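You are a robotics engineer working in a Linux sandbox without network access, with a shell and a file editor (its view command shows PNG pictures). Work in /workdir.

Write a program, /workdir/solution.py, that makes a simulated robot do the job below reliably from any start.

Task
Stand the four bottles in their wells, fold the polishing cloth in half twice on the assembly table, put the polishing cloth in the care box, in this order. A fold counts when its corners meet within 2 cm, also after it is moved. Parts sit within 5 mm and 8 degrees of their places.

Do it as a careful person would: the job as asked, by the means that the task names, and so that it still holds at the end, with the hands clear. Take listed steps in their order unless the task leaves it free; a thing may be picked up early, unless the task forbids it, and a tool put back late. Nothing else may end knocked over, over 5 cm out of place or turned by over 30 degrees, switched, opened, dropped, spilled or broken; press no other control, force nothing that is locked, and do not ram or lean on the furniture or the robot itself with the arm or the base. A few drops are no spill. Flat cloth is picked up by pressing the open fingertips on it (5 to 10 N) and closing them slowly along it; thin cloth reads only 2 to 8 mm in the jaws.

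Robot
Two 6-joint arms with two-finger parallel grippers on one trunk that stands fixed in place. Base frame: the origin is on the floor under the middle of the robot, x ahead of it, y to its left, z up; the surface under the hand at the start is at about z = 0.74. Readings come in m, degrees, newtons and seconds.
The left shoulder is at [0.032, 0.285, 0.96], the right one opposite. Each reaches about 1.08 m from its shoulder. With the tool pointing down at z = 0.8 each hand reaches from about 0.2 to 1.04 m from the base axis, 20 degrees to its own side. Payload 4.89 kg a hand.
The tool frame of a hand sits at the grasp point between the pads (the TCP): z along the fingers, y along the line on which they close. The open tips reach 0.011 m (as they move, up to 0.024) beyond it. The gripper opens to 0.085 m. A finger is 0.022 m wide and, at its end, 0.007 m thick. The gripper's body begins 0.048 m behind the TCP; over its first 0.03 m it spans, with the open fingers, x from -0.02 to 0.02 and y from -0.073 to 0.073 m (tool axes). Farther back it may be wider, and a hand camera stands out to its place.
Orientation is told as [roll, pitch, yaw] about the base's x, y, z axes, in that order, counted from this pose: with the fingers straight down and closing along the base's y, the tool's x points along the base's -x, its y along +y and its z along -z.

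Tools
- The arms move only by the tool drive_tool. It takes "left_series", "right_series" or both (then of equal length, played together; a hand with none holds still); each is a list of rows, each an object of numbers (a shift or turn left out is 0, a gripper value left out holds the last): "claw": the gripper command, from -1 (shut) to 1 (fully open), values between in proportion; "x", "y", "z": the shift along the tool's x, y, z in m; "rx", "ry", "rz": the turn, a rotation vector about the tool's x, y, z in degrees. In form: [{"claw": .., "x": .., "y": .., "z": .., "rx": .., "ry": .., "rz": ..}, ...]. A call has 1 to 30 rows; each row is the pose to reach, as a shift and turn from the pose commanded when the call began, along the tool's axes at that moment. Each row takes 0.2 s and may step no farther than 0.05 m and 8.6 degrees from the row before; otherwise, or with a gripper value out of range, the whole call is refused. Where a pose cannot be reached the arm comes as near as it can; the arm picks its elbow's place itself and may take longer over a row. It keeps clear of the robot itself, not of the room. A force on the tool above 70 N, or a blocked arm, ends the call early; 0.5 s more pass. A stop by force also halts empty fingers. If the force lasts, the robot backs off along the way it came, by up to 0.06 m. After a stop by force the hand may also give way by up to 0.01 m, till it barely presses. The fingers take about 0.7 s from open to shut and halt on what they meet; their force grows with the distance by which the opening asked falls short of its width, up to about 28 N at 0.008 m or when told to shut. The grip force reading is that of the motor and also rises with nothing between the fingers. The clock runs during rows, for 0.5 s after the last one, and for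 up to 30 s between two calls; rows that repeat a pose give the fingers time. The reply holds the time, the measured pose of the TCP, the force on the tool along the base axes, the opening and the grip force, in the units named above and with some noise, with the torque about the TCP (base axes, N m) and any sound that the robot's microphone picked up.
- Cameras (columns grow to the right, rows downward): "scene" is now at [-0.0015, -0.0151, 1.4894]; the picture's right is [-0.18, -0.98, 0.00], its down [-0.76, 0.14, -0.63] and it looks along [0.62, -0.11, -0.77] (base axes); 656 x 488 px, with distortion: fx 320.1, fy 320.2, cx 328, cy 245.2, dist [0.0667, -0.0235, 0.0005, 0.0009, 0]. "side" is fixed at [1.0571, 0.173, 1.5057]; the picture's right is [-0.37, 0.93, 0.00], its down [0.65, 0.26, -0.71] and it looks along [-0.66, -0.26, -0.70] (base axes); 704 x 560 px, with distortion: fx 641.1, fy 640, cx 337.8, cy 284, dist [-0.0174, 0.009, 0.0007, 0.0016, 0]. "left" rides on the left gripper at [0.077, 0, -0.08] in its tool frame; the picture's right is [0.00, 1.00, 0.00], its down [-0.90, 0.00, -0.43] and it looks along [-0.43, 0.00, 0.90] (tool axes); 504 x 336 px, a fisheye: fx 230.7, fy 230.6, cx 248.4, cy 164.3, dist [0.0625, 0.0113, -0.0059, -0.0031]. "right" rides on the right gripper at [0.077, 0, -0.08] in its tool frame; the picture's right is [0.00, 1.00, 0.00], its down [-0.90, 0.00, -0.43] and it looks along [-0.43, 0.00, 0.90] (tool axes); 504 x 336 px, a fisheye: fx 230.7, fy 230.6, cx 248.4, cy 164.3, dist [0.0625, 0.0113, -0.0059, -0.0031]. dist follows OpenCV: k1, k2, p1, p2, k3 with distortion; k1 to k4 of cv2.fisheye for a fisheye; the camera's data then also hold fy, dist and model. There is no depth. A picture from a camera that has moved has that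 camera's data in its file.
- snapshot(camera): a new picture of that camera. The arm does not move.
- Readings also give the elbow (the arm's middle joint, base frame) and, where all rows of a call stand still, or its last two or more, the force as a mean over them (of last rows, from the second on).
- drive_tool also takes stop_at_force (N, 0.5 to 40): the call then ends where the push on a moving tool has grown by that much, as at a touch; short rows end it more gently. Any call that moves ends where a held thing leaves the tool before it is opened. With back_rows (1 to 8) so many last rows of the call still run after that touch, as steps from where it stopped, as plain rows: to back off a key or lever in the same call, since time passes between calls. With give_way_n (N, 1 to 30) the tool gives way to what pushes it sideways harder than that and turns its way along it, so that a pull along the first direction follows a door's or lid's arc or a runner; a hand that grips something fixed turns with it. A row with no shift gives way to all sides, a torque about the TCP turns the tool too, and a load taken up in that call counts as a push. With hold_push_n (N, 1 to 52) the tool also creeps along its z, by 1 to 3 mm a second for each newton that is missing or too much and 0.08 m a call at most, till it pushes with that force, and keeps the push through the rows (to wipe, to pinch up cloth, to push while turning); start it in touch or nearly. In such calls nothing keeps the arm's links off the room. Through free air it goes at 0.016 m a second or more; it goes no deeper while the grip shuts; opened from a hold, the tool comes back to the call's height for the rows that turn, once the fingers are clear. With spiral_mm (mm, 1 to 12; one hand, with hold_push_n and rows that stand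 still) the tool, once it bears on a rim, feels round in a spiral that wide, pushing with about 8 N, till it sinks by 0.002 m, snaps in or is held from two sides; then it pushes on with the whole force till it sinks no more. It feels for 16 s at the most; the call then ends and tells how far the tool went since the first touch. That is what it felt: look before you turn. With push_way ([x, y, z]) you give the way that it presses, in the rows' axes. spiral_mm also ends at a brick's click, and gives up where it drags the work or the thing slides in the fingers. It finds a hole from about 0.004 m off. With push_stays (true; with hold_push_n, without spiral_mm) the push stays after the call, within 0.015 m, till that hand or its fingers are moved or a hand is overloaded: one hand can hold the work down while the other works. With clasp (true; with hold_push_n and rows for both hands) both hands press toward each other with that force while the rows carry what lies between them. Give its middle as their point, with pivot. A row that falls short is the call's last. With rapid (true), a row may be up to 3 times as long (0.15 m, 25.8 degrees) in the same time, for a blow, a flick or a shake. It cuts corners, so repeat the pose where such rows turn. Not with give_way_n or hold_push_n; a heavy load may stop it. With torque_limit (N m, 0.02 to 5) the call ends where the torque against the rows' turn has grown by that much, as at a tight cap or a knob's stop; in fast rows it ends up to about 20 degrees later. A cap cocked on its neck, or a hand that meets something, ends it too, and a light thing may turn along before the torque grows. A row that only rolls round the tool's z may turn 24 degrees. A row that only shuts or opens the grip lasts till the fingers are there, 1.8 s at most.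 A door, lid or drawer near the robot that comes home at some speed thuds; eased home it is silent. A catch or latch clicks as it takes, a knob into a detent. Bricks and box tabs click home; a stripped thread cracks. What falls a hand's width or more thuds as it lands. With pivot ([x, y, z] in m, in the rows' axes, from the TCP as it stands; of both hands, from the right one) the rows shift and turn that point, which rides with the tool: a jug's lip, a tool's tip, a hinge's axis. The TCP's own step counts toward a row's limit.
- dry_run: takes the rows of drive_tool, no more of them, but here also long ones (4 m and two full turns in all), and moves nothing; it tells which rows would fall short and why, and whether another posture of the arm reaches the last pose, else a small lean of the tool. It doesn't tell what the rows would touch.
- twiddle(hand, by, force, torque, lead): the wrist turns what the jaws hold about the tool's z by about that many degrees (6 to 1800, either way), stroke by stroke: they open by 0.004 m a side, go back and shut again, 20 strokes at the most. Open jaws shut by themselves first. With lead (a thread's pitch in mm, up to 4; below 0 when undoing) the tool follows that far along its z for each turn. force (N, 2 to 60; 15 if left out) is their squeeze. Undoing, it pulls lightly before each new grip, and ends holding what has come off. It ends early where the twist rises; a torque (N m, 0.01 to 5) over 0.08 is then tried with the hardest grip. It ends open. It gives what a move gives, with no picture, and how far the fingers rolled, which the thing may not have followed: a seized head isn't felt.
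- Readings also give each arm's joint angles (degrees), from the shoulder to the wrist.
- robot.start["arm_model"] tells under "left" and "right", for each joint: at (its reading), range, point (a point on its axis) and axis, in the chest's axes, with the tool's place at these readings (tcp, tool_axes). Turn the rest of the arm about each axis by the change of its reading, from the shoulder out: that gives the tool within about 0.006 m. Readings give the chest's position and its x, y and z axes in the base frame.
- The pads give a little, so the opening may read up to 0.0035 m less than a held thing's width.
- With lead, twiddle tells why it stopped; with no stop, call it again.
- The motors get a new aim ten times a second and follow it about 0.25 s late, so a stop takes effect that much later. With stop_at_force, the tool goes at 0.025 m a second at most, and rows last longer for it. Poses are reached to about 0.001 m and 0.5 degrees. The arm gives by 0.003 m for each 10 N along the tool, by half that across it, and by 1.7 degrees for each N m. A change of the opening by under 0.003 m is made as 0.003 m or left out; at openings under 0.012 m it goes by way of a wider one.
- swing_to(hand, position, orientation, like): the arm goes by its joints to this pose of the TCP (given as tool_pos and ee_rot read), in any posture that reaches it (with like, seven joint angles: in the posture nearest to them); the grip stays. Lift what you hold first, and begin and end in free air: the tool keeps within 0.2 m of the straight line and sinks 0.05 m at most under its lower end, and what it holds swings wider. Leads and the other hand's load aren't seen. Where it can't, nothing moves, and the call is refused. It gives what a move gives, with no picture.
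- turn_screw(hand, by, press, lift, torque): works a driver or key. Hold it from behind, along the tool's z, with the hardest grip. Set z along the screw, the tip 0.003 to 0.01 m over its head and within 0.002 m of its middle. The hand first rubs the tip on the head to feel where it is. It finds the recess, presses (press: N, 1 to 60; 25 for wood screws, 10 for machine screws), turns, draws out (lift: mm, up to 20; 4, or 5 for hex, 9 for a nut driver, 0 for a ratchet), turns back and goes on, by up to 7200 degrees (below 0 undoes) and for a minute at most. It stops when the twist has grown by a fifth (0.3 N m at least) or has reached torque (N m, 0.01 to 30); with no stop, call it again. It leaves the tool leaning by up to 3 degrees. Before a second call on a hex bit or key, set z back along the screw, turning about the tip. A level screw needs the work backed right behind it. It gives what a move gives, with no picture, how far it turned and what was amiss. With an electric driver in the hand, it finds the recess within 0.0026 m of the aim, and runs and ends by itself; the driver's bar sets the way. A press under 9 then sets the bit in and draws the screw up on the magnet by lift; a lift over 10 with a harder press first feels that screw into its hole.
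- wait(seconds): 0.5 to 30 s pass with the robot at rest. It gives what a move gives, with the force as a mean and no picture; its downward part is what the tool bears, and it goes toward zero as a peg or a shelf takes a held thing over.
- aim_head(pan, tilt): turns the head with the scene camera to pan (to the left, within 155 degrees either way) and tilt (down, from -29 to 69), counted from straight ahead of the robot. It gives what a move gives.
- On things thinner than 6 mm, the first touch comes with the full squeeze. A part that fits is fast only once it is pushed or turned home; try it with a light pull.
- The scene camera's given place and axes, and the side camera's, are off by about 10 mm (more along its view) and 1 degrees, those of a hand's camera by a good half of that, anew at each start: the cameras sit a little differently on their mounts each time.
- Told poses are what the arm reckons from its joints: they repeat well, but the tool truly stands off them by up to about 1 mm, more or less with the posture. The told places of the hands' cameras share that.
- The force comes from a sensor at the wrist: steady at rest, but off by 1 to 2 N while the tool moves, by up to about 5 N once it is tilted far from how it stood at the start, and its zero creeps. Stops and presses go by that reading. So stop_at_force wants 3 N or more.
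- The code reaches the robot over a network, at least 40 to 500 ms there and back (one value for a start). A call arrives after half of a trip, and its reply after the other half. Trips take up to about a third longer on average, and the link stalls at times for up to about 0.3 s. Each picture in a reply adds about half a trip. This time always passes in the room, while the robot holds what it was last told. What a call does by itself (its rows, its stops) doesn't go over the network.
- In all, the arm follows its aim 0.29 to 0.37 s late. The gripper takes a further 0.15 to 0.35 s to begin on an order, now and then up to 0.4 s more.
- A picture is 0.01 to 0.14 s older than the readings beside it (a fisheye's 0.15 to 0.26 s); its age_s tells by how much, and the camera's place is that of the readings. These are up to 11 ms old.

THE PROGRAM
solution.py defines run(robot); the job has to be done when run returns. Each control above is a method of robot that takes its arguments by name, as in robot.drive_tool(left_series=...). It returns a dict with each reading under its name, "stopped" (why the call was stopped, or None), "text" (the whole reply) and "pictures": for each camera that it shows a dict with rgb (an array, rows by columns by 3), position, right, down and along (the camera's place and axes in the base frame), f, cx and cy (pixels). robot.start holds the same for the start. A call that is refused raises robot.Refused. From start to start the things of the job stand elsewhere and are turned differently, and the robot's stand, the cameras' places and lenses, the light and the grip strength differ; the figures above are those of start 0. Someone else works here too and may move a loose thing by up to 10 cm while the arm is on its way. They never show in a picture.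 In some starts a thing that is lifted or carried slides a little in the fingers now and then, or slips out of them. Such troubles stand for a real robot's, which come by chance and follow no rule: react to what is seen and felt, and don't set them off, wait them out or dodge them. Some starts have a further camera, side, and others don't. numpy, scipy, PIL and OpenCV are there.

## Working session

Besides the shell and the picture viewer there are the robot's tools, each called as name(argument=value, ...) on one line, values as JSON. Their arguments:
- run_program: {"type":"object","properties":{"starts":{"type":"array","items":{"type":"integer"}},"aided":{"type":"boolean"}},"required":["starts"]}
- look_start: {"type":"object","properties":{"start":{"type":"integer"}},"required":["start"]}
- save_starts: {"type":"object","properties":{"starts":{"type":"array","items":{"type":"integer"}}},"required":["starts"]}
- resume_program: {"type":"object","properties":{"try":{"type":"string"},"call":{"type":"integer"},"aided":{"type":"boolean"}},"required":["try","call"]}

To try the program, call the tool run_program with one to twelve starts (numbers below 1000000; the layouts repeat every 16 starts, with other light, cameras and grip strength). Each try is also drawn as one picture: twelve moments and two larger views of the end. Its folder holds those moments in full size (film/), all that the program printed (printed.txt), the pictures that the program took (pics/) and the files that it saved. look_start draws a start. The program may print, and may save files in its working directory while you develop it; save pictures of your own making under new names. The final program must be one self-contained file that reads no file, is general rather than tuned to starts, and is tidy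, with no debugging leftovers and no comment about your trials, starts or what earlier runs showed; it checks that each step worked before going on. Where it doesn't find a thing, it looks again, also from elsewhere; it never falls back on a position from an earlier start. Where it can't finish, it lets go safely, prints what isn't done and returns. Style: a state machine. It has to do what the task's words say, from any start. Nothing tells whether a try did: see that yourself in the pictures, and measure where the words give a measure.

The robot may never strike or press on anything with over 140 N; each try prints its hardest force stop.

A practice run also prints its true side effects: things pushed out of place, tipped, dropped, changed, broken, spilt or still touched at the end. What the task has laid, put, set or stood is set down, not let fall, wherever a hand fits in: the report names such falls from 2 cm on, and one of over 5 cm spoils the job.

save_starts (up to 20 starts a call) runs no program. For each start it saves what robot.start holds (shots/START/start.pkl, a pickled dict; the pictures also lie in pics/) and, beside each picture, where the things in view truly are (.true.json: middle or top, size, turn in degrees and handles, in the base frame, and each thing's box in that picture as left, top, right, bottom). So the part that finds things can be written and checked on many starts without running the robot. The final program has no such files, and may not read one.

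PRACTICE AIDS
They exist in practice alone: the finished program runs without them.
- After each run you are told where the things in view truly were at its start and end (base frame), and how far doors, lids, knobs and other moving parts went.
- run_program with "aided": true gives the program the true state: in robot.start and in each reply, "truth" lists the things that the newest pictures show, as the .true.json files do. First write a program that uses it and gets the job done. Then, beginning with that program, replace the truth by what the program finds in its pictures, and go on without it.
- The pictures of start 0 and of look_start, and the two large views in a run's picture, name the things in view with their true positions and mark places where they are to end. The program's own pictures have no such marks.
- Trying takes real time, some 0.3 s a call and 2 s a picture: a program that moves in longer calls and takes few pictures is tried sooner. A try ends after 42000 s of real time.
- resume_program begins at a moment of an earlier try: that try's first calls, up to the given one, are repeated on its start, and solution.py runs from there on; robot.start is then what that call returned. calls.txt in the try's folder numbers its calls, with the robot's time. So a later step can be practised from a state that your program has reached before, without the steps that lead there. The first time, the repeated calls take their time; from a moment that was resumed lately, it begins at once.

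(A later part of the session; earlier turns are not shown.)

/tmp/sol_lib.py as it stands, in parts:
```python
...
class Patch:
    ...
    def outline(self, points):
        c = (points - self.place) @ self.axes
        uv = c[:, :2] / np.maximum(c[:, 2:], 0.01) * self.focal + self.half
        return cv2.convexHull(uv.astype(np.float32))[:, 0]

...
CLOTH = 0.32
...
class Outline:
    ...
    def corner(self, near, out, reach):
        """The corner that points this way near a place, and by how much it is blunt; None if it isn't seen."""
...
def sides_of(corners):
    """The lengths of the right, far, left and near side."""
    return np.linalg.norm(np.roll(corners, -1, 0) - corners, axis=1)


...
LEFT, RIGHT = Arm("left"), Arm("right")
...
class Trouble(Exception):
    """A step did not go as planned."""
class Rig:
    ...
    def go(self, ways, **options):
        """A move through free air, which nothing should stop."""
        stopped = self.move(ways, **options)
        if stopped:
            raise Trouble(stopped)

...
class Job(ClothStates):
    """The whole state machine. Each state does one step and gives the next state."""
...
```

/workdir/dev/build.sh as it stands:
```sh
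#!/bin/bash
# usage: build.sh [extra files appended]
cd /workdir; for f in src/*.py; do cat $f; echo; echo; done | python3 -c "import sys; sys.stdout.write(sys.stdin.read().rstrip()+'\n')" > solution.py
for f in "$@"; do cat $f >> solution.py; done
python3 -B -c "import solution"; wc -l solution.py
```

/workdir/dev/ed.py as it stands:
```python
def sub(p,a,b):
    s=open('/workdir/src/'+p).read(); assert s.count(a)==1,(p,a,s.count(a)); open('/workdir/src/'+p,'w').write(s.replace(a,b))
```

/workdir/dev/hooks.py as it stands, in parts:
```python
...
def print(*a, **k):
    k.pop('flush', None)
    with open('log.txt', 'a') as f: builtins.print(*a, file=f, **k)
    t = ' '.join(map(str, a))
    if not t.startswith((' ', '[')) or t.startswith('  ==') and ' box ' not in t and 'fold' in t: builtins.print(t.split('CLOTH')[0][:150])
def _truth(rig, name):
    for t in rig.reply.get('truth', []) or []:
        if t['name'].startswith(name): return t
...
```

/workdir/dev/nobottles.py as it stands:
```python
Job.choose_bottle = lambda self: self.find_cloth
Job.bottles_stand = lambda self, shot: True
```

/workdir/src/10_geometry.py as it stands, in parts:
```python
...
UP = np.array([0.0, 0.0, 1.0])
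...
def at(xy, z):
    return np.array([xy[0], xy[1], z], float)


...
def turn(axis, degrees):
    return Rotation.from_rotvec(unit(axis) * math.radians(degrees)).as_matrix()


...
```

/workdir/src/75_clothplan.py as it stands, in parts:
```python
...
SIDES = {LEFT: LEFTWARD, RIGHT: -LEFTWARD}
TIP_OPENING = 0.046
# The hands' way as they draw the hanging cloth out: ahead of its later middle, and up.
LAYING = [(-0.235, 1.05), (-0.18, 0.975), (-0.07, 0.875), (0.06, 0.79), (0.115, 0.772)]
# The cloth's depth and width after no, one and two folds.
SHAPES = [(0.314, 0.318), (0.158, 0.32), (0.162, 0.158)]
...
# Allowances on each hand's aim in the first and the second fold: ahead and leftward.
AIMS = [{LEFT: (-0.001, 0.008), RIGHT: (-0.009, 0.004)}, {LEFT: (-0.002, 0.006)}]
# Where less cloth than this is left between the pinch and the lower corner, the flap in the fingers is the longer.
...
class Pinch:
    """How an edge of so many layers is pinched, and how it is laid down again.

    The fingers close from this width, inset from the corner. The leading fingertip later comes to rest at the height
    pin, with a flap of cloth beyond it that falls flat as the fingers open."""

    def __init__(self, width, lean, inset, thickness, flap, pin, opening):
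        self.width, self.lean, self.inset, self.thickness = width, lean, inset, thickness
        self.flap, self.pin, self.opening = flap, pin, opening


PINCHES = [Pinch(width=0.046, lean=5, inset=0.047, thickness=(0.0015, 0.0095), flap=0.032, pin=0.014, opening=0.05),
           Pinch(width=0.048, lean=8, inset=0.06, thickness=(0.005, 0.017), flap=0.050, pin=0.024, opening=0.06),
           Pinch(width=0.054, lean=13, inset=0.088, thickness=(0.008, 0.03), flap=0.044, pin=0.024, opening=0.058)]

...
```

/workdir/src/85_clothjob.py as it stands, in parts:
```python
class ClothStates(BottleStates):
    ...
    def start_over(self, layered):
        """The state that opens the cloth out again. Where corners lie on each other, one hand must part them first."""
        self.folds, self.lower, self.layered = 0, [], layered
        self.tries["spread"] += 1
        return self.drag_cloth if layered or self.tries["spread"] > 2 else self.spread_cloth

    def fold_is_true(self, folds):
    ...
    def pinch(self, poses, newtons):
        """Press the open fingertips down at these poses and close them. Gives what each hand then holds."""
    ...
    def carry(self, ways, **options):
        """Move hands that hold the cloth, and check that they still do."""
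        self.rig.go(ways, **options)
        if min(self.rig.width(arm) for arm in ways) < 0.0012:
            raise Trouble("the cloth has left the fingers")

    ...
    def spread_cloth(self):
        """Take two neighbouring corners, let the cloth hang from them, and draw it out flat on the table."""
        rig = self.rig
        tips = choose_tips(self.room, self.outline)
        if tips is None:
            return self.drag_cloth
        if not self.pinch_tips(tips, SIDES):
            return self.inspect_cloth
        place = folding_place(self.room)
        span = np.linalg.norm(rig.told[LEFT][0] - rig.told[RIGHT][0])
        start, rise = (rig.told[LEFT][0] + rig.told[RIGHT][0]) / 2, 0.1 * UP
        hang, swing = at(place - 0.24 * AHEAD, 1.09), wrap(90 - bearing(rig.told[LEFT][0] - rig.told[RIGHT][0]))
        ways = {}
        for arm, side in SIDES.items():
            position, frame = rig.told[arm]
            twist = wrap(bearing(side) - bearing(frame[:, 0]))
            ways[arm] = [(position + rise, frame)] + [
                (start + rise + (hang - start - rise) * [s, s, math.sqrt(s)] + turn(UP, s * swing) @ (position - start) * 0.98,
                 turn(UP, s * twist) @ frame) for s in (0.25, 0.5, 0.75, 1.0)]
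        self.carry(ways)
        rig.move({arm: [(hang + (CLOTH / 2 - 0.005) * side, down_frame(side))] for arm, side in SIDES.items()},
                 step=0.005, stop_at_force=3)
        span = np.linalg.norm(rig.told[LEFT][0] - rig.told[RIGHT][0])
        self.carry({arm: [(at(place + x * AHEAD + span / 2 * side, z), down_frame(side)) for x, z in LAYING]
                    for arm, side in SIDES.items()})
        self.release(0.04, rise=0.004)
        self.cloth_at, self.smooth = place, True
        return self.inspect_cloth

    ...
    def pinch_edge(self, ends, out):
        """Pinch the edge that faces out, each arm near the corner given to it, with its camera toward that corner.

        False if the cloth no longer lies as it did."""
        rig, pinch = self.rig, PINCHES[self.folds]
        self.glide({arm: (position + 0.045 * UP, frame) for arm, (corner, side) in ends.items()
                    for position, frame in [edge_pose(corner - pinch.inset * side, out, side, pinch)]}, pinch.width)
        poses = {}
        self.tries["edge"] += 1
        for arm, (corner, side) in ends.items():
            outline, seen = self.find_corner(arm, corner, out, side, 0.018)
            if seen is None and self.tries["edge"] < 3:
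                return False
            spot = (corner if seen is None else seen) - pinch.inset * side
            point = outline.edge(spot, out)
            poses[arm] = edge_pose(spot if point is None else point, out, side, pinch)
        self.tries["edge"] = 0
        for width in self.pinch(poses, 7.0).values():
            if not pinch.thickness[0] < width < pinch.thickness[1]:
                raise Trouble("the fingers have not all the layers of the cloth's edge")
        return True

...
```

```bash
cd /workdir; python3 - <<'EOF'
import sys; sys.path.insert(0,'dev')
from ed import sub
sub('75_clothplan.py','{LEFT: (-0.002, 0.006)}]','{LEFT: (-0.0005, 0.006)}]')
sub('75_clothplan.py','''TIP_OPENING = 0.046
''','''TIP_OPENING = 0.046
# With the hands no farther apart than this, the edge between them is slack and does not snap back when let go.
SLACK_SPAN = 0.265
''')
sub('75_clothplan.py','thickness=(0.0015, 0.0095)','thickness=0.0015')
sub('75_clothplan.py','thickness=(0.005, 0.017)','thickness=0.005')
sub('75_clothplan.py','thickness=(0.008, 0.03)','thickness=0.008')
sub('75_clothplan.py','''    The fingers close from this width, inset from the corner. The leading fingertip later comes to rest at the height
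    pin, with a flap of cloth beyond it that falls flat as the fingers open."""''','''    The fingers close from this width, inset from the corner, and with all the layers hold at least this thickness.
    The leading fingertip later comes to rest at the height pin, with a flap of cloth beyond it that falls flat as the
    fingers open."""''')
sub('85_clothjob.py','''        for width in self.pinch(poses, 7.0).values():
            if not pinch.thickness[0] < width < pinch.thickness[1]:
                raise Trouble("the fingers have not all the layers of the cloth's edge")
''','''        if min(self.pinch(poses, 7.0).values()) < pinch.thickness:
            raise Trouble("the fingers have not all the layers of the cloth's edge")
''')
sub('85_clothjob.py','''        span = np.linalg.norm(rig.told[LEFT][0] - rig.told[RIGHT][0])
        start, rise''','''        shrink = min(0.98, SLACK_SPAN / np.linalg.norm(rig.told[LEFT][0] - rig.told[RIGHT][0]))
        start, rise''')
sub('85_clothjob.py','''            ways[arm] = [(position + rise, frame)] + [
                (start + rise + (hang - start - rise) * [s, s, math.sqrt(s)] + turn(UP, s * swing) @ (position - start) * 0.98,
                 turn(UP, s * twist) @ frame) for s in (0.25, 0.5, 0.75, 1.0)]
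''','''            offset = shrink * (position - start)
            ways[arm] = [(start + rise + (hang - start - rise) * [s, s, math.sqrt(s)] + turn(UP, s * swing) @ offset,
                          turn(UP, s * twist) @ frame) for s in (0.0, 0.25, 0.5, 0.75, 1.0)]
''')
sub('85_clothjob.py','''        span = np.linalg.norm(rig.told[LEFT][0] - rig.told[RIGHT][0])
        self.carry({arm: [(at(place''','''        span = min(SLACK_SPAN, np.linalg.norm(rig.told[LEFT][0] - rig.told[RIGHT][0]))
        self.carry({arm: [(at(place''')
sub('85_clothjob.py','''        return self.drag_cloth if layered or self.tries["spread"] > 2 else self.spread_cloth
''','''        stuck = self.tries["spread"] > (4 if self.outline.area > 0.7 * CLOTH ** 2 else 2)
        return self.drag_cloth if layered or stuck else self.spread_cloth
''')
EOF
cat > dev/respread.py <<'EOF'
_RS = [0]; _insp = Job.inspect_cloth
def _insp2(self):
    was = self.smooth
    r = _insp(self)
    if was and self.folds == 0:
        t = _truth(self.rig, 'polishing cloth')
        print('spread', 'area %.4f' % self.outline.area, None if self.corners is None else (sides_of(self.corners) * 1000).round(), t and '%.2f top %.3f' % (t['lies_open'], t['top_z']), r.__name__)
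    if r.__name__ == 'first_fold' and _RS[0] < 2:
        _RS[0] += 1; self.tries['spread'] = 0; return self.spread_cloth
    if r.__name__ in ('check_box', 'drag_cloth'): return self.finish
    return r
_insp2.__name__ = 'inspect_cloth'
Job.inspect_cloth = _insp2
EOF
dev/build.sh dev/hooks.py dev/nobottles.py dev/respread.py
```

```text
2447 solution.py
```

run_program(starts=[112,114,117,120,118,121], aided=true)

```text
start 112: the program ran to its end; ended at 164 s after 92 calls; force stops 0; side effects: none; picture: runs/077_start112/film.png
truly, at the start (base frame, m): sealer bottle middle [0.554, -0.173, 0.806], turned 78.0 degrees; cleaner bottle middle [0.687, -0.127, 0.814], turned -17.0 degrees; polish bottle middle [0.613, -0.171, 0.799], turned -77.0 degrees; filler bottle middle [0.471, -0.179, 0.793], turned 16.0 degrees; polishing cloth middle [0.538, 0.115, 0.765], its own corners [[0.608, 0.18, 0.744], [0.549, 0.093, 0.742], [0.456, 0.205, 0.744], [0.628, 0.05, 0.751]], 20% lying open; assembly table top [0.76, -0.14, 0.74], turned -90.0 degrees; care box top [0.534, -0.335, 0.756], turned -90.0 degrees; care box middle [0.57, -0.335, 0.774], turned -90.0 degrees; care kit board middle [0.57, -0.28, 0.746], turned -90.0 degrees; purple t-shirt middle [0.737, -0.708, 0.784], its own corners (two of the hem, then the upper outer ends) [[0.745, -0.802, 0.743], [0.719, -0.698, 0.742], [0.866, -0.789, 0.752], [0.678, -0.777, 0.741]], the middle of its top edge [0.769, -0.598, 0.745], 12% lying open
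truly, at the end (base frame, m): sealer bottle middle [0.554, -0.173, 0.806], turned 78.0 degrees; cleaner bottle middle [0.687, -0.127, 0.814], turned -17.0 degrees; polish bottle middle [0.613, -0.171, 0.799], turned -77.0 degrees; filler bottle middle [0.471, -0.179, 0.793], turned 16.0 degrees; polishing cloth middle [0.527, 0.206, 0.753], its own corners [[0.444, 0.281, 0.753], [0.457, 0.287, 0.747], [0.455, 0.282, 0.743], [0.456, 0.279, 0.766]], 27% lying open; assembly table top [0.76, -0.14, 0.74], turned -90.0 degrees; care box top [0.534, -0.335, 0.756], turned -90.0 degrees; care box middle [0.57, -0.335, 0.774], turned -90.0 degrees; care kit board middle [0.57, -0.28, 0.746], turned -90.0 degrees
spread area 0.0969 [306. 316. 315. 318.] 1.00 top 0.748 first_fold
spread area 0.0933 [318. 295. 310. 320.] 0.94 top 0.752 first_fold
spread area 0.0927 [312. 305. 305. 319.] 0.95 top 0.749 first_fold
  == fold1 c1-c2 [ 3.  5. 11.] c0-c3 [-7. 13.  7.] max 15 
  == fold2 c3-c2 [ 1. -3. 23.] c0-c2 [-11.  -1.  10.] c1-c2 [2. 5. 4.] max 14 
Not done: the cleaner bottle is not in its well; the sealer bottle is not in its well; the polish bottle is not in its well; the filler bottle is not

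start 114: the program ran to its end; ended at 276 s after 146 calls; force stops 0; side effects: none; picture: runs/077_start114/film.png
truly, at the start (base frame, m): sealer bottle middle [0.532, -0.128, 0.806], turned 107.0 degrees; cleaner bottle middle [0.801, -0.075, 0.814], turned 165.0 degrees; polish bottle middle [0.609, -0.058, 0.799], turned -115.0 degrees; filler bottle middle [0.521, -0.061, 0.793], turned 83.0 degrees; polishing cloth middle [0.725, 0.173, 0.765], its own corners [[0.806, 0.222, 0.744], [0.731, 0.148, 0.742], [0.662, 0.277, 0.744], [0.8, 0.091, 0.751]], 21% lying open; assembly table top [0.86, -0.09, 0.74], turned -90.0 degrees; care box top [0.634, -0.285, 0.756], turned -90.0 degrees; care box middle [0.67, -0.285, 0.774], turned -90.0 degrees; care kit board middle [0.67, -0.23, 0.746], turned -90.0 degrees
truly, at the end (base frame, m): sealer bottle middle [0.532, -0.128, 0.806], turned 107.0 degrees; cleaner bottle middle [0.801, -0.075, 0.814], turned 165.0 degrees; polish bottle middle [0.609, -0.058, 0.799], turned -115.0 degrees; filler bottle middle [0.521, -0.061, 0.793], turned 83.0 degrees; polishing cloth middle [0.624, 0.145, 0.745], its own corners [[0.766, -0.026, 0.743], [0.792, 0.282, 0.746], [0.479, 0.307, 0.744], [0.487, -0.012, 0.744]], 93% lying open; assembly table top [0.86, -0.09, 0.74], turned -90.0 degrees; care box top [0.634, -0.285, 0.756], turned -90.0 degrees; care box middle [0.67, -0.285, 0.774], turned -90.0 degrees; care kit board middle [0.67, -0.23, 0.746], turned -90.0 degrees
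spread area 0.0961 [306. 316. 311. 320.] 0.98 top 0.749 first_fold
spread area 0.0919 [319. 279. 317. 321.] 0.94 top 0.764 spread_cloth
spread area 0.0873 [292. 291. 311. 318.] 0.91 top 0.765 spread_cloth
spread area 0.0945 [308. 304. 310. 319.] 0.97 top 0.749 first_fold
spread area 0.0892 [276. 286. 314. 320.] 0.91 top 0.770 spread_cloth
spread area 0.0848 None 0.88 top 0.779 spread_cloth
spread area 0.0890 None 0.92 top 0.768 spread_cloth
spread area 0.0904 [289. 307. 315. 319.] 0.93 top 0.767 spread_cloth
spread_cloth: the right hand fell short
spread area 0.0903 None 0.93 top 0.767 drag_cloth
Not done: the cleaner bottle is not in its well; the sealer bottle is not in its well; the polish bottle is not in its well; the filler bottle is not

start 117: the program ran to its end; ended at 227 s after 120 calls; force stops 0; side effects: none; picture: runs/077_start117/film.png
truly, at the start (base frame, m): sealer bottle middle [0.434, -0.258, 0.806], turned 2.0 degrees; cleaner bottle middle [0.578, -0.313, 0.814], turned 144.0 degrees; polish bottle middle [0.372, -0.281, 0.799], turned -151.0 degrees; filler bottle middle [0.444, -0.324, 0.793], turned 63.0 degrees; polishing cloth middle [0.466, -0.031, 0.765], its own corners [[0.543, 0.027, 0.744], [0.476, -0.054, 0.742], [0.394, 0.066, 0.744], [0.55, -0.104, 0.751]], 20% lying open; assembly table top [0.66, -0.29, 0.74], turned -90.0 degrees; care box top [0.434, -0.485, 0.756], turned -90.0 degrees; care box middle [0.47, -0.485, 0.774], turned -90.0 degrees; care kit board middle [0.47, -0.43, 0.746], turned -90.0 degrees; purple t-shirt middle [0.637, -0.858, 0.784], its own corners (two of the hem, then the upper outer ends) [[0.645, -0.952, 0.743], [0.619, -0.848, 0.742], [0.766, -0.939, 0.752],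 [0.578, -0.927, 0.741]], the middle of its top edge [0.669, -0.748, 0.745], 12% lying open
truly, at the end (base frame, m): sealer bottle middle [0.434, -0.258, 0.806], turned 2.0 degrees; cleaner bottle middle [0.578, -0.313, 0.814], turned 144.0 degrees; polish bottle middle [0.372, -0.281, 0.799], turned -151.0 degrees; filler bottle middle [0.444, -0.324, 0.793], turned 63.0 degrees; polishing cloth middle [0.556, -0.007, 0.746], its own corners [[0.381, -0.156, 0.743], [0.446, 0.136, 0.743], [0.689, 0.142, 0.744], [0.695, -0.167, 0.743]], 86% lying open; assembly table top [0.66, -0.29, 0.74], turned -90.0 degrees; care box top [0.434, -0.485, 0.756], turned -90.0 degrees; care box middle [0.47, -0.485, 0.774], turned -90.0 degrees; care kit board middle [0.47, -0.43, 0.746], turned -90.0 degrees
spread area 0.0982 [307. 318. 316. 321.] 1.00 top 0.748 first_fold
spread_cloth: stopped in row 8 (left hand): the held thing left the tool; the commanded pose is now the measured one
spread area 0.0420 None 0.45 top 0.788 spread_cloth
spread area 0.0749 None 0.78 top 0.770 spread_cloth
spread area 0.0876 None 0.89 top 0.782 spread_cloth
spread area 0.0842 None 0.86 top 0.777 drag_cloth
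Not done: the cleaner bottle is not in its well; the sealer bottle is not in its well; the polish bottle is not in its well; the filler bottle is not

start 120: the program ran to its end; ended at 246 s after 135 calls; force stops 0; side effects: none; picture: runs/077_start120/film.png
truly, at the start (base frame, m): sealer bottle middle [0.524, -0.221, 0.806], turned -132.0 degrees; cleaner bottle middle [0.693, -0.215, 0.814], turned -55.0 degrees; polish bottle middle [0.613, -0.273, 0.799], turned -37.0 degrees; filler bottle middle [0.438, -0.213, 0.793], turned -34.0 degrees; polishing cloth middle [0.567, -0.041, 0.765], its own corners [[0.618, 0.04, 0.744], [0.584, -0.06, 0.742], [0.465, 0.023, 0.744], [0.671, -0.08, 0.751]], 21% lying open; assembly table top [0.76, -0.24, 0.74], turned -90.0 degrees; care box top [0.534, -0.435, 0.756], turned -90.0 degrees; care box middle [0.57, -0.435, 0.774], turned -90.0 degrees; care kit board middle [0.57, -0.38, 0.746], turned -90.0 degrees
truly, at the end (base frame, m): sealer bottle middle [0.524, -0.221, 0.806], turned -132.0 degrees; cleaner bottle middle [0.693, -0.215, 0.814], turned -55.0 degrees; polish bottle middle [0.613, -0.273, 0.799], turned -37.0 degrees; filler bottle middle [0.438, -0.213, 0.793], turned -34.0 degrees; polishing cloth middle [0.527, 0.101, 0.753], its own corners [[0.444, 0.177, 0.762], [0.457, 0.179, 0.746], [0.451, 0.17, 0.743], [0.462, 0.176, 0.767]], 27% lying open; assembly table top [0.76, -0.24, 0.74], turned -90.0 degrees; care box top [0.534, -0.435, 0.756], turned -90.0 degrees; care kit board middle [0.57, -0.38, 0.746], turned -90.0 degrees; care box middle [0.57, -0.435, 0.774], turned -90.0 degrees
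spread area 0.0972 [307. 317. 314. 319.] 1.00 top 0.748 first_fold
spread area 0.0835 None 0.85 top 0.766 spread_cloth
spread area 0.0902 [310. 293. 310. 320.] 0.92 top 0.769 spread_cloth
spread area 0.0902 None 0.93 top 0.767 spread_cloth
spread area 0.0915 [309. 300. 309. 320.] 0.93 top 0.759 first_fold
spread area 0.0923 [294. 308. 309. 320.] 0.95 top 0.758 first_fold
  == fold1 c1-c2 [6. 9. 8.] c0-c3 [-10.  10.   4.] max 14 
  == fold2 c3-c2 [11.  6. 24.] c0-c2 [-7.  7. 19.] c1-c2 [6. 9. 3.] max 18 
Not done: the cleaner bottle is not in its well; the sealer bottle is not in its well; the polish bottle is not in its well; the filler bottle is not

start 118: the program ran to its end; ended at 231 s after 121 calls; force stops 0; side effects: none; picture: runs/077_start118/film.png
truly, at the start (base frame, m): sealer bottle middle [0.38, -0.12, 0.761], turned 11.0 degrees; cleaner bottle middle [0.663, -0.269, 0.814], turned 14.0 degrees; polish bottle middle [0.582, -0.275, 0.799], turned -95.0 degrees; filler bottle middle [0.533, -0.206, 0.793], turned 47.0 degrees; polishing cloth middle [0.564, -0.041, 0.765], its own corners [[0.606, 0.045, 0.744], [0.583, -0.058, 0.742], [0.455, 0.013, 0.743], [0.671, -0.068, 0.751]], 21% lying open; assembly table top [0.76, -0.24, 0.74], turned -90.0 degrees; care box top [0.534, -0.435, 0.756], turned -90.0 degrees; care box middle [0.57, -0.435, 0.774], turned -90.0 degrees; care kit board middle [0.57, -0.38, 0.746], turned -90.0 degrees; purple t-shirt middle [0.737, -0.808, 0.784], its own corners (two of the hem, then the upper outer ends) [[0.745, -0.902, 0.743], [0.719, -0.798, 0.742], [0.866, -0.889, 0.752], [0.678, -0.877, 0.741]], the middle of its top edge [0.769, -0.698, 0.745], 12% lying open
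truly, at the end (base frame, m): sealer bottle middle [0.379, -0.12, 0.761], turned 11.0 degrees; cleaner bottle middle [0.663, -0.269, 0.814], turned 14.0 degrees; polish bottle middle [0.582, -0.275, 0.799], turned -95.0 degrees; filler bottle middle [0.533, -0.206, 0.793], turned 47.0 degrees; polishing cloth middle [0.527, 0.099, 0.753], its own corners [[0.437, 0.167, 0.752], [0.46, 0.182, 0.748], [0.451, 0.172, 0.743], [0.461, 0.169, 0.769]], 28% lying open; assembly table top [0.76, -0.24, 0.74], turned -90.0 degrees; care box top [0.534, -0.435, 0.756], turned -90.0 degrees; care kit board middle [0.57, -0.38, 0.746], turned -90.0 degrees; care box middle [0.57, -0.435, 0.774], turned -90.0 degrees
spread area 0.0962 [308. 317. 314. 314.] 0.99 top 0.749 first_fold
spread area 0.0889 None 0.91 top 0.775 spread_cloth
spread area 0.0914 [312. 285. 308. 317.] 0.95 top 0.766 spread_cloth
spread area 0.0935 [312. 307. 312. 317.] 0.96 top 0.751 first_fold
spread area 0.0940 [311. 307. 312. 318.] 0.97 top 0.751 first_fold
  == fold1 c1-c2 [10.  9. 12.] c0-c3 [-17.  17.   4.] max 24 
  == fold2 c3-c2 [10. -3. 26.] c0-c2 [-14.  -5.   9.] c1-c2 [ 9. 10.  5.] max 27 
Not done: the cleaner bottle is not in its well; the sealer bottle is not in its well; the polish bottle is not in its well; the filler bottle is not

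start 121: the program ran to its end; ended at 281 s after 139 calls; force stops 0; side effects: none; picture: runs/077_start121/film.png
truly, at the start (base frame, m): sealer bottle middle [0.487, -0.223, 0.806], turned -108.0 degrees; cleaner bottle middle [0.642, -0.2, 0.814], turned -90.0 degrees; polish bottle middle [0.57, -0.208, 0.799], turned -80.0 degrees; filler bottle middle [0.383, -0.109, 0.754], turned 0.0 degrees; polishing cloth middle [0.514, 0.013, 0.765], its own corners [[0.541, 0.105, 0.744], [0.536, 0.0, 0.742], [0.398, 0.048, 0.744], [0.625, 0.004, 0.751]], 21% lying open; assembly table top [0.71, -0.19, 0.74], turned -90.0 degrees; care box top [0.484, -0.385, 0.756], turned -90.0 degrees; care box middle [0.52, -0.385, 0.774], turned -90.0 degrees; care kit board middle [0.52, -0.33, 0.746], turned -90.0 degrees
truly, at the end (base frame, m): sealer bottle middle [0.487, -0.223, 0.806], turned -108.0 degrees; cleaner bottle middle [0.642, -0.2, 0.814], turned -90.0 degrees; polish bottle middle [0.57, -0.208, 0.799], turned -80.0 degrees; filler bottle middle [0.429, -0.109, 0.754], turned -180.0 degrees; polishing cloth middle [0.539, 0.086, 0.743], its own corners [[0.705, -0.075, 0.744], [0.7, 0.236, 0.745], [0.393, 0.248, 0.743], [0.395, -0.072, 0.743]], 96% lying open; assembly table top [0.71, -0.19, 0.74], turned -90.0 degrees; care box top [0.484, -0.385, 0.756], turned -90.0 degrees; care box middle [0.52, -0.385, 0.774], turned -90.0 degrees; care kit board middle [0.52, -0.33, 0.746], turned -90.0 degrees
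spread area 0.0976 [308. 318. 313. 319.] 1.00 top 0.748 first_fold
spread area 0.0927 None 0.95 top 0.767 spread_cloth
spread area 0.0941 [310. 300. 312. 321.] 0.96 top 0.757 first_fold
spread area 0.0955 None 0.97 top 0.751 spread_cloth
spread area 0.0953 None 0.96 top 0.752 spread_cloth
spread area 0.0947 None 0.96 top 0.751 spread_cloth
spread area 0.0942 None 0.96 top 0.772 spread_cloth
spread area 0.0952 None 0.96 top 0.750 drag_cloth
Not done: the cleaner bottle is not in its well; the sealer bottle is not in its well; the polish bottle is not in its well; the filler bottle is not
```

```bash
cd /workdir; cat dev/vt.py; for s in 114 118 121; do echo == $s; grep "\] spread_cloth\|\] first_fold\|pinch call\|carry call\|release" runs/077_start$s/log.txt | sed 's/CLOTH//' | cut -c1-175 | head -22; done
```

```text
# top views: vt.py COLS run:pic[,pic] ...
import sys; sys.path.insert(0,'/workdir/dev')
from data import *
S=lib(); ims=[]
for a in sys.argv[2:]:
    run,n=a.split(':'); run=glob.glob(f'/workdir/runs/{run}*')[0].split('/')[-1]
    sh,t,l=rshot(S,run,int(n)); c=tr(t or [],'polishing cloth'); C=np.array(c['own_corners'])
    g=S.Grid(S.at(c['centre'],0),0.24,0.001); P=g.points(0.745)
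    im=S.sample(sh.rgb,sh.lens.project(P)); k=np.percentile(im[...,1],90)
    im=np.clip(im*260/k,0,255).astype(np.uint8)[...,::-1].copy()
    for i,p in enumerate(C):
        u=tuple(int(round(v)) for v in g.uv(p)); cv2.circle(im,u,2,(0,0,255),-1); cv2.putText(im,str(i),(u[0]+4,u[1]-4),0,0.5,(0,0,255))
    cv2.putText(im,a,(10,25),0,0.6,(255,0,0),2); ims.append(im)
show(ims,int(sys.argv[1]),480)
== 114
[  132 real, t  37.1, call 16, pic 9] spread_cloth 
    pinch call 22 pic 11 l(663 258 24)F(-2.2 0.5 7.2)w3.6 r(786 106 24)F(-0.3 -0.4 6.0)w2.9  (806 222 3) (732 149 2) (662 279 6) (802 94 11) open 0.19 top 0.823
    carry call 23 pic 11 l(409 240 350)F(0.2 -0.1 -0.2)w3.6 r(410 50 350)F(0.6 0.0 0.3)w2.9  (349 2 76) (366 273 83) (409 261 332) (410 30 337) open 0.16 top 1.112
    carry call 25 pic 11 l(765 271 31)F(0.0 -0.4 0.1)w3.6 r(765 20 32)F(0.0 0.7 0.3)w2.9  (498 -22 3) (497 301 3) (765 292 13) (765 0 19) open 0.79 top 0.795
    release call 27 pic 11   (497 -22 3) (496 301 3) (805 309 3) (803 -6 3) open 0.98 top 0.749
[  311 real, t  61.0, call 30, pic 13] spread_cloth 
    pinch call 37 pic 15 l(509 285 27)F(0.3 -4.8 7.6)w4.0 r(509 -3 27)F(0.0 2.7 8.1)w4.7  (498 -17 21) (498 300 11) (798 312 3) (802 -9 3) open 0.94 top 0.761
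    carry call 38 pic 15 l(410 277 351)F(0.1 0.1 -0.4)w3.2 r(410 13 351)F(-0.1 0.5 -0.1)w4.3  (410 -5 345) (411 297 336) (458 310 42) (394 1 51) open 0.17 top 1.085
    carry call 40 pic 15 l(764 278 32)F(-1.2 -0.2 2.4)w3.2 r(764 11 32)F(-0.5 0.7 1.3)w4.3  (764 -7 26) (765 298 17) (482 304 4) (501 -16 4) open 0.86 top 0.766
    release call 42 pic 15   (816 10 3) (793 294 10) (482 303 4) (501 -16 4) open 0.94 top 0.764
[  509 real, t  85.6, call 45, pic 17] spread_cloth 
    pinch call 51 pic 19 l(779 280 24)F(-5.7 1.1 19.7)w7.9 r(801 21 24)F(-0.8 -0.6 6.8)w8.6  (816 8 2) (788 289 18) (485 302 4) (510 -18 4) open 0.89 top 0.772
    carry call 52 pic 19 l(410 273 349)F(0.2 0.5 0.2)w4.0 r(410 17 350)F(0.6 0.1 0.5)w7.2  (407 -1 320) (410 285 344) (374 300 56) (361 -6 72) open 0.17 top 1.092
    carry call 54 pic 19 l(766 277 33)F(-0.5 0.0 0.2)w4.0 r(765 12 33)F(-0.8 -0.3 0.5)w6.8  (763 -6 4) (767 272 38) (498 316 4) (496 -1 4) open 0.85 top 0.778
    release call 56 pic 19   (784 -14 3) (803 275 4) (497 316 4) (495 -1 4) open 0.91 top 0.765
[  678 real, t 110.2, call 59, pic 21] spread_cloth 
    pinch call 65 pic 23 l(791 264 25)F(0.1 -1.2 3.4)w4.7 r(777 4 27)F(1.3 0.2 8.5)w7.9  (787 -3 3) (804 273 8) (499 317 4) (493 -1 4) open 0.88 top 0.764
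    carry call 66 pic 23 l(410 272 350)F(0.4 0.0 0.1)w3.6 r(410 17 350)F(0.2 -0.2 0.2)w6.8  (410 7 327) (411 287 334) (383 309 57) (389 -1 48) open 0.18 top 1.082
    carry call 68 pic 23 l(766 277 32)F(0.2 0.2 0.1)w3.6 r(764 12 32)F(-0.6 0.5 4.2)w6.8  (761 0 5) (766 293 16) (481 304 4) (483 -16 4) open 0.91 top 0.765
    release call 70 pic 23   (788 -17 3) (790 292 5) (481 303 4) (483 -16 4) open 0.97 top 0.749
[  841 real, t 134.9, call 73, pic 25] spread_cloth 
    pinch call 79 pic 27 l(780 278 26)F(-1.4 1.1 9.5)w4.7 r(779 1 26)F(1.5 1.5 8.7)w5.8  (792 -9 5) (785 283 3) (488 305 4) (484 -16 4) open 0.92 top 0.761
== 118
[  138 real, t  44.7, call 16, pic 9] spread_cloth 
    pinch call 22 pic 11 l(466 -0 24)F(-1.2 0.5 7.3)w3.0 r(653 -64 23)F(-0.7 0.0 5.8)w2.7  (605 45 3) (583 -57 2) (453 15 6) (671 -66 12) open 0.19 top 0.822
    carry call 23 pic 11 l(374 127 350)F(0.6 -1.1 -0.8)w3.0 r(375 -66 349)F(0.2 0.1 -0.4)w2.7  (403 -113 71) (308 131 80) (374 146 332) (374 -83 336) open 0.17 top 1.108
    carry call 25 pic 11 l(730 161 32)F(-0.1 -1.5 0.9)w3.0 r(731 -99 33)F(-0.4 1.4 -0.3)w2.7  (464 -141 3) (455 182 3) (730 181 14) (730 -116 21) open 0.84 top 0.794
    release call 27 pic 11   (464 -140 3) (455 182 3) (768 197 3) (770 -119 4) open 0.99 top 0.749
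[  308 real, t  70.5, call 30, pic 13] spread_cloth 
    pinch call 37 pic 15 l(470 169 27)F(-0.7 -7.7 8.2)w4.2 r(478 -123 26)F(0.0 3.7 8.3)w5.3  (468 -133 23) (458 181 12) (756 202 3) (769 -119 3) open 0.94 top 0.763
    carry call 38 pic 15 l(375 163 351)F(0.2 -0.4 0.4)w3.0 r(374 -102 350)F(0.9 0.7 -0.8)w4.9  (373 -117 346) (375 179 337) (395 196 40) (387 -117 46) open 0.17 top 1.086
    carry call 40 pic 15 l(730 163 33)F(-0.8 0.1 1.9)w3.4 r(729 -103 31)F(-1.0 0.3 0.4)w5.3  (728 -119 29) (731 179 19) (448 197 3) (463 -123 3) open 0.85 top 0.769
    release call 42 pic 15   (782 -98 3) (757 167 15) (449 197 3) (464 -123 3) open 0.91 top 0.775
[  495 real, t  95.5, call 45, pic 17] spread_cloth 
    pinch call 52 pic 19 l(740 160 24)F(-1.2 0.0 7.8)w2.7 r(769 -86 24)F(0.0 -0.8 5.8)w8.0  (781 -97 3) (751 163 23) (454 197 3) (473 -123 3) open 0.86 top 0.777
    carry call 53 pic 19 l(374 152 349)F(0.4 -0.5 -0.3)w2.3 r(375 -91 350)F(-0.8 0.4 -0.5)w4.9  (375 -107 328) (374 165 348) (411 183 63) (360 -107 53) open 0.20 top 1.098
    carry call 55 pic 19 l(730 164 33)F(-0.1 -0.1 0.4)w2.3 r(731 -103 33)F(-1.8 0.5 1.0)w5.3  (732 -119 12) (730 178 33) (465 210 3) (445 -110 3) open 0.87 top 0.780
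    release call 57 pic 19   (754 -120 3) (769 168 3) (463 210 3) (444 -110 3) open 0.95 top 0.766
[  697 real, t 121.9, call 60, pic 21] spread_cloth 
    pinch call 66 pic 23 l(756 162 26)F(-0.4 0.7 6.5)w4.2 r(745 -106 26)F(-2.3 -1.3 6.4)w4.9  (756 -118 17) (771 172 8) (465 209 3) (448 -112 3) open 0.92 top 0.762
    carry call 67 pic 23 l(374 161 351)F(0.8 0.1 -0.2)w4.2 r(375 -101 349)F(-0.1 -0.2 -0.8)w4.9  (374 -114 340) (374 180 332) (358 195 50) (377 -113 52) open 0.18 top 1.081
    carry call 69 pic 23 l(731 163 33)F(0.1 -0.2 0.4)w4.2 r(731 -104 33)F(-0.8 0.0 0.0)w4.9  (731 -118 25) (731 182 13) (445 197 3) (448 -123 3) open 0.90 top 0.765
    release call 71 pic 23   (756 -121 7) (752 186 3) (444 197 3) (448 -123 3) open 0.96 top 0.751
[  851 real, t 146.3, call 74, pic 25] spread_cloth 
    pinch call 81 pic 27 l(743 173 26)F(-2.4 0.5 8.1)w3.4 r(747 -108 24)F(-0.8 -0.8 4.8)w4.6  (756 -119 18) (753 184 13) (452 202 3) (446 -119 3) open 0.93 top 0.764
== 121
[  155 real, t  45.5, call 16, pic 9] spread_cloth 
    pinch call 22 pic 11 l(412 36 24)F(-2.7 1.6 9.2)w3.6 r(606 4 24)F(-1.3 -1.6 7.5)w2.9  (541 105 3) (536 0 2) (396 49 6) (624 5 11) open 0.19 top 0.823
    carry call 23 pic 11 l(325 176 350)F(0.5 -0.4 -0.8)w3.2 r(325 -16 349)F(0.0 -0.1 -0.3)w2.9  (341 -64 69) (304 208 81) (325 195 332) (325 -35 336) open 0.16 top 1.108
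    carry call 25 pic 11 l(680 209 32)F(-0.2 -1.9 -0.4)w3.2 r(678 -48 31)F(-0.6 1.1 -1.1)w2.9  (410 -84 3) (412 238 3) (679 228 14) (678 -67 18) open 0.82 top 0.794
    release call 27 pic 11   (411 -83 3) (412 237 3) (723 245 3) (718 -71 3) open 1.00 top 0.748
[  360 real, t  73.4, call 30, pic 13] spread_cloth 
    pinch call 37 pic 15 l(426 225 27)F(0.2 -5.0 7.7)w4.4 r(422 -68 26)F(-0.5 3.4 7.1)w4.8  (416 -75 24) (414 238 11) (713 250 3) (716 -71 3) open 0.92 top 0.764
    carry call 38 pic 15 l(325 213 351)F(0.4 -0.2 -0.3)w4.0 r(324 -53 350)F(0.3 -0.3 -0.6)w4.0  (324 -62 348) (325 231 335) (310 252 47) (295 -56 42) open 0.17 top 1.088
    carry call 40 pic 15 l(680 215 32)F(-0.3 -0.6 1.2)w4.0 r(680 -53 33)F(-1.2 -0.2 1.5)w4.0  (680 -63 31) (679 232 16) (401 253 4) (401 -67 3) open 0.88 top 0.771
    release call 42 pic 15   (717 -58 5) (711 223 10) (400 253 3) (400 -67 3) open 0.95 top 0.766
[  567 real, t 100.3, call 45, pic 17] spread_cloth 
    pinch call 52 pic 19 l(696 216 26)F(1.0 1.9 8.0)w5.6 r(704 -45 24)F(0.4 -1.0 3.8)w5.2  (715 -56 15) (711 226 10) (404 254 3) (406 -67 3) open 0.91 top 0.759
    carry call 53 pic 19 l(325 207 350)F(0.0 -0.2 -0.3)w5.2 r(324 -46 350)F(-0.1 -0.3 -0.9)w4.8  (323 -62 341) (324 223 331) (282 236 48) (277 -76 69) open 0.21 top 1.081
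    carry call 55 pic 19 l(681 215 33)F(0.1 -0.2 -0.2)w5.2 r(680 -55 31)F(-0.8 -0.2 0.0)w4.8  (679 -71 23) (680 231 15) (393 239 3) (406 -83 3) open 0.91 top 0.763
    release call 57 pic 19   (712 -71 5) (703 233 4) (392 238 3) (405 -83 3) open 0.96 top 0.757
[  743 real, t 127.8, call 60, pic 21] spread_cloth 
    pinch call 67 pic 23 l(693 223 24)F(0.0 -0.9 8.0)w4.0 r(701 -58 24)F(-0.5 -0.2 7.0)w4.4  (710 -71 13) (701 232 11) (394 240 3) (403 -82 3) open 0.95 top 0.762
    carry call 68 pic 23 l(325 213 350)F(0.3 -0.8 -0.6)w4.4 r(325 -53 350)F(0.0 -0.3 -0.6)w3.6  (324 -68 340) (325 225 336) (257 231 57) (286 -79 70) open 0.20 top 1.086
    carry call 70 pic 23 l(682 213 33)F(-0.5 -0.1 0.3)w4.4 r(680 -54 31)F(0.5 -0.9 -0.6)w3.6  (679 -69 21) (681 225 19) (396 250 3) (396 -71 3) open 0.90 top 0.769
    release call 72 pic 23   (705 -75 4) (705 231 5) (394 249 3) (395 -71 3) open 0.97 top 0.751
[  919 real, t 154.8, call 75, pic 25] spread_cloth 
    pinch call 82 pic 27 l(694 220 26)F(0.0 1.3 8.6)w6.0 r(693 -62 24)F(-0.4 -0.7 6.9)w5.6  (703 -73 17) (705 229 14) (401 252 3) (394 -70 3) open 0.95 top 0.762
```

```bash
cd /workdir; python3 dev/vt.py 4 077_start114:16 077_start114:20 077_start118:16 077_start118:20 077_start118:24 077_start121:16 077_start121:24 077_start121:28
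```

```text
(no output)
```

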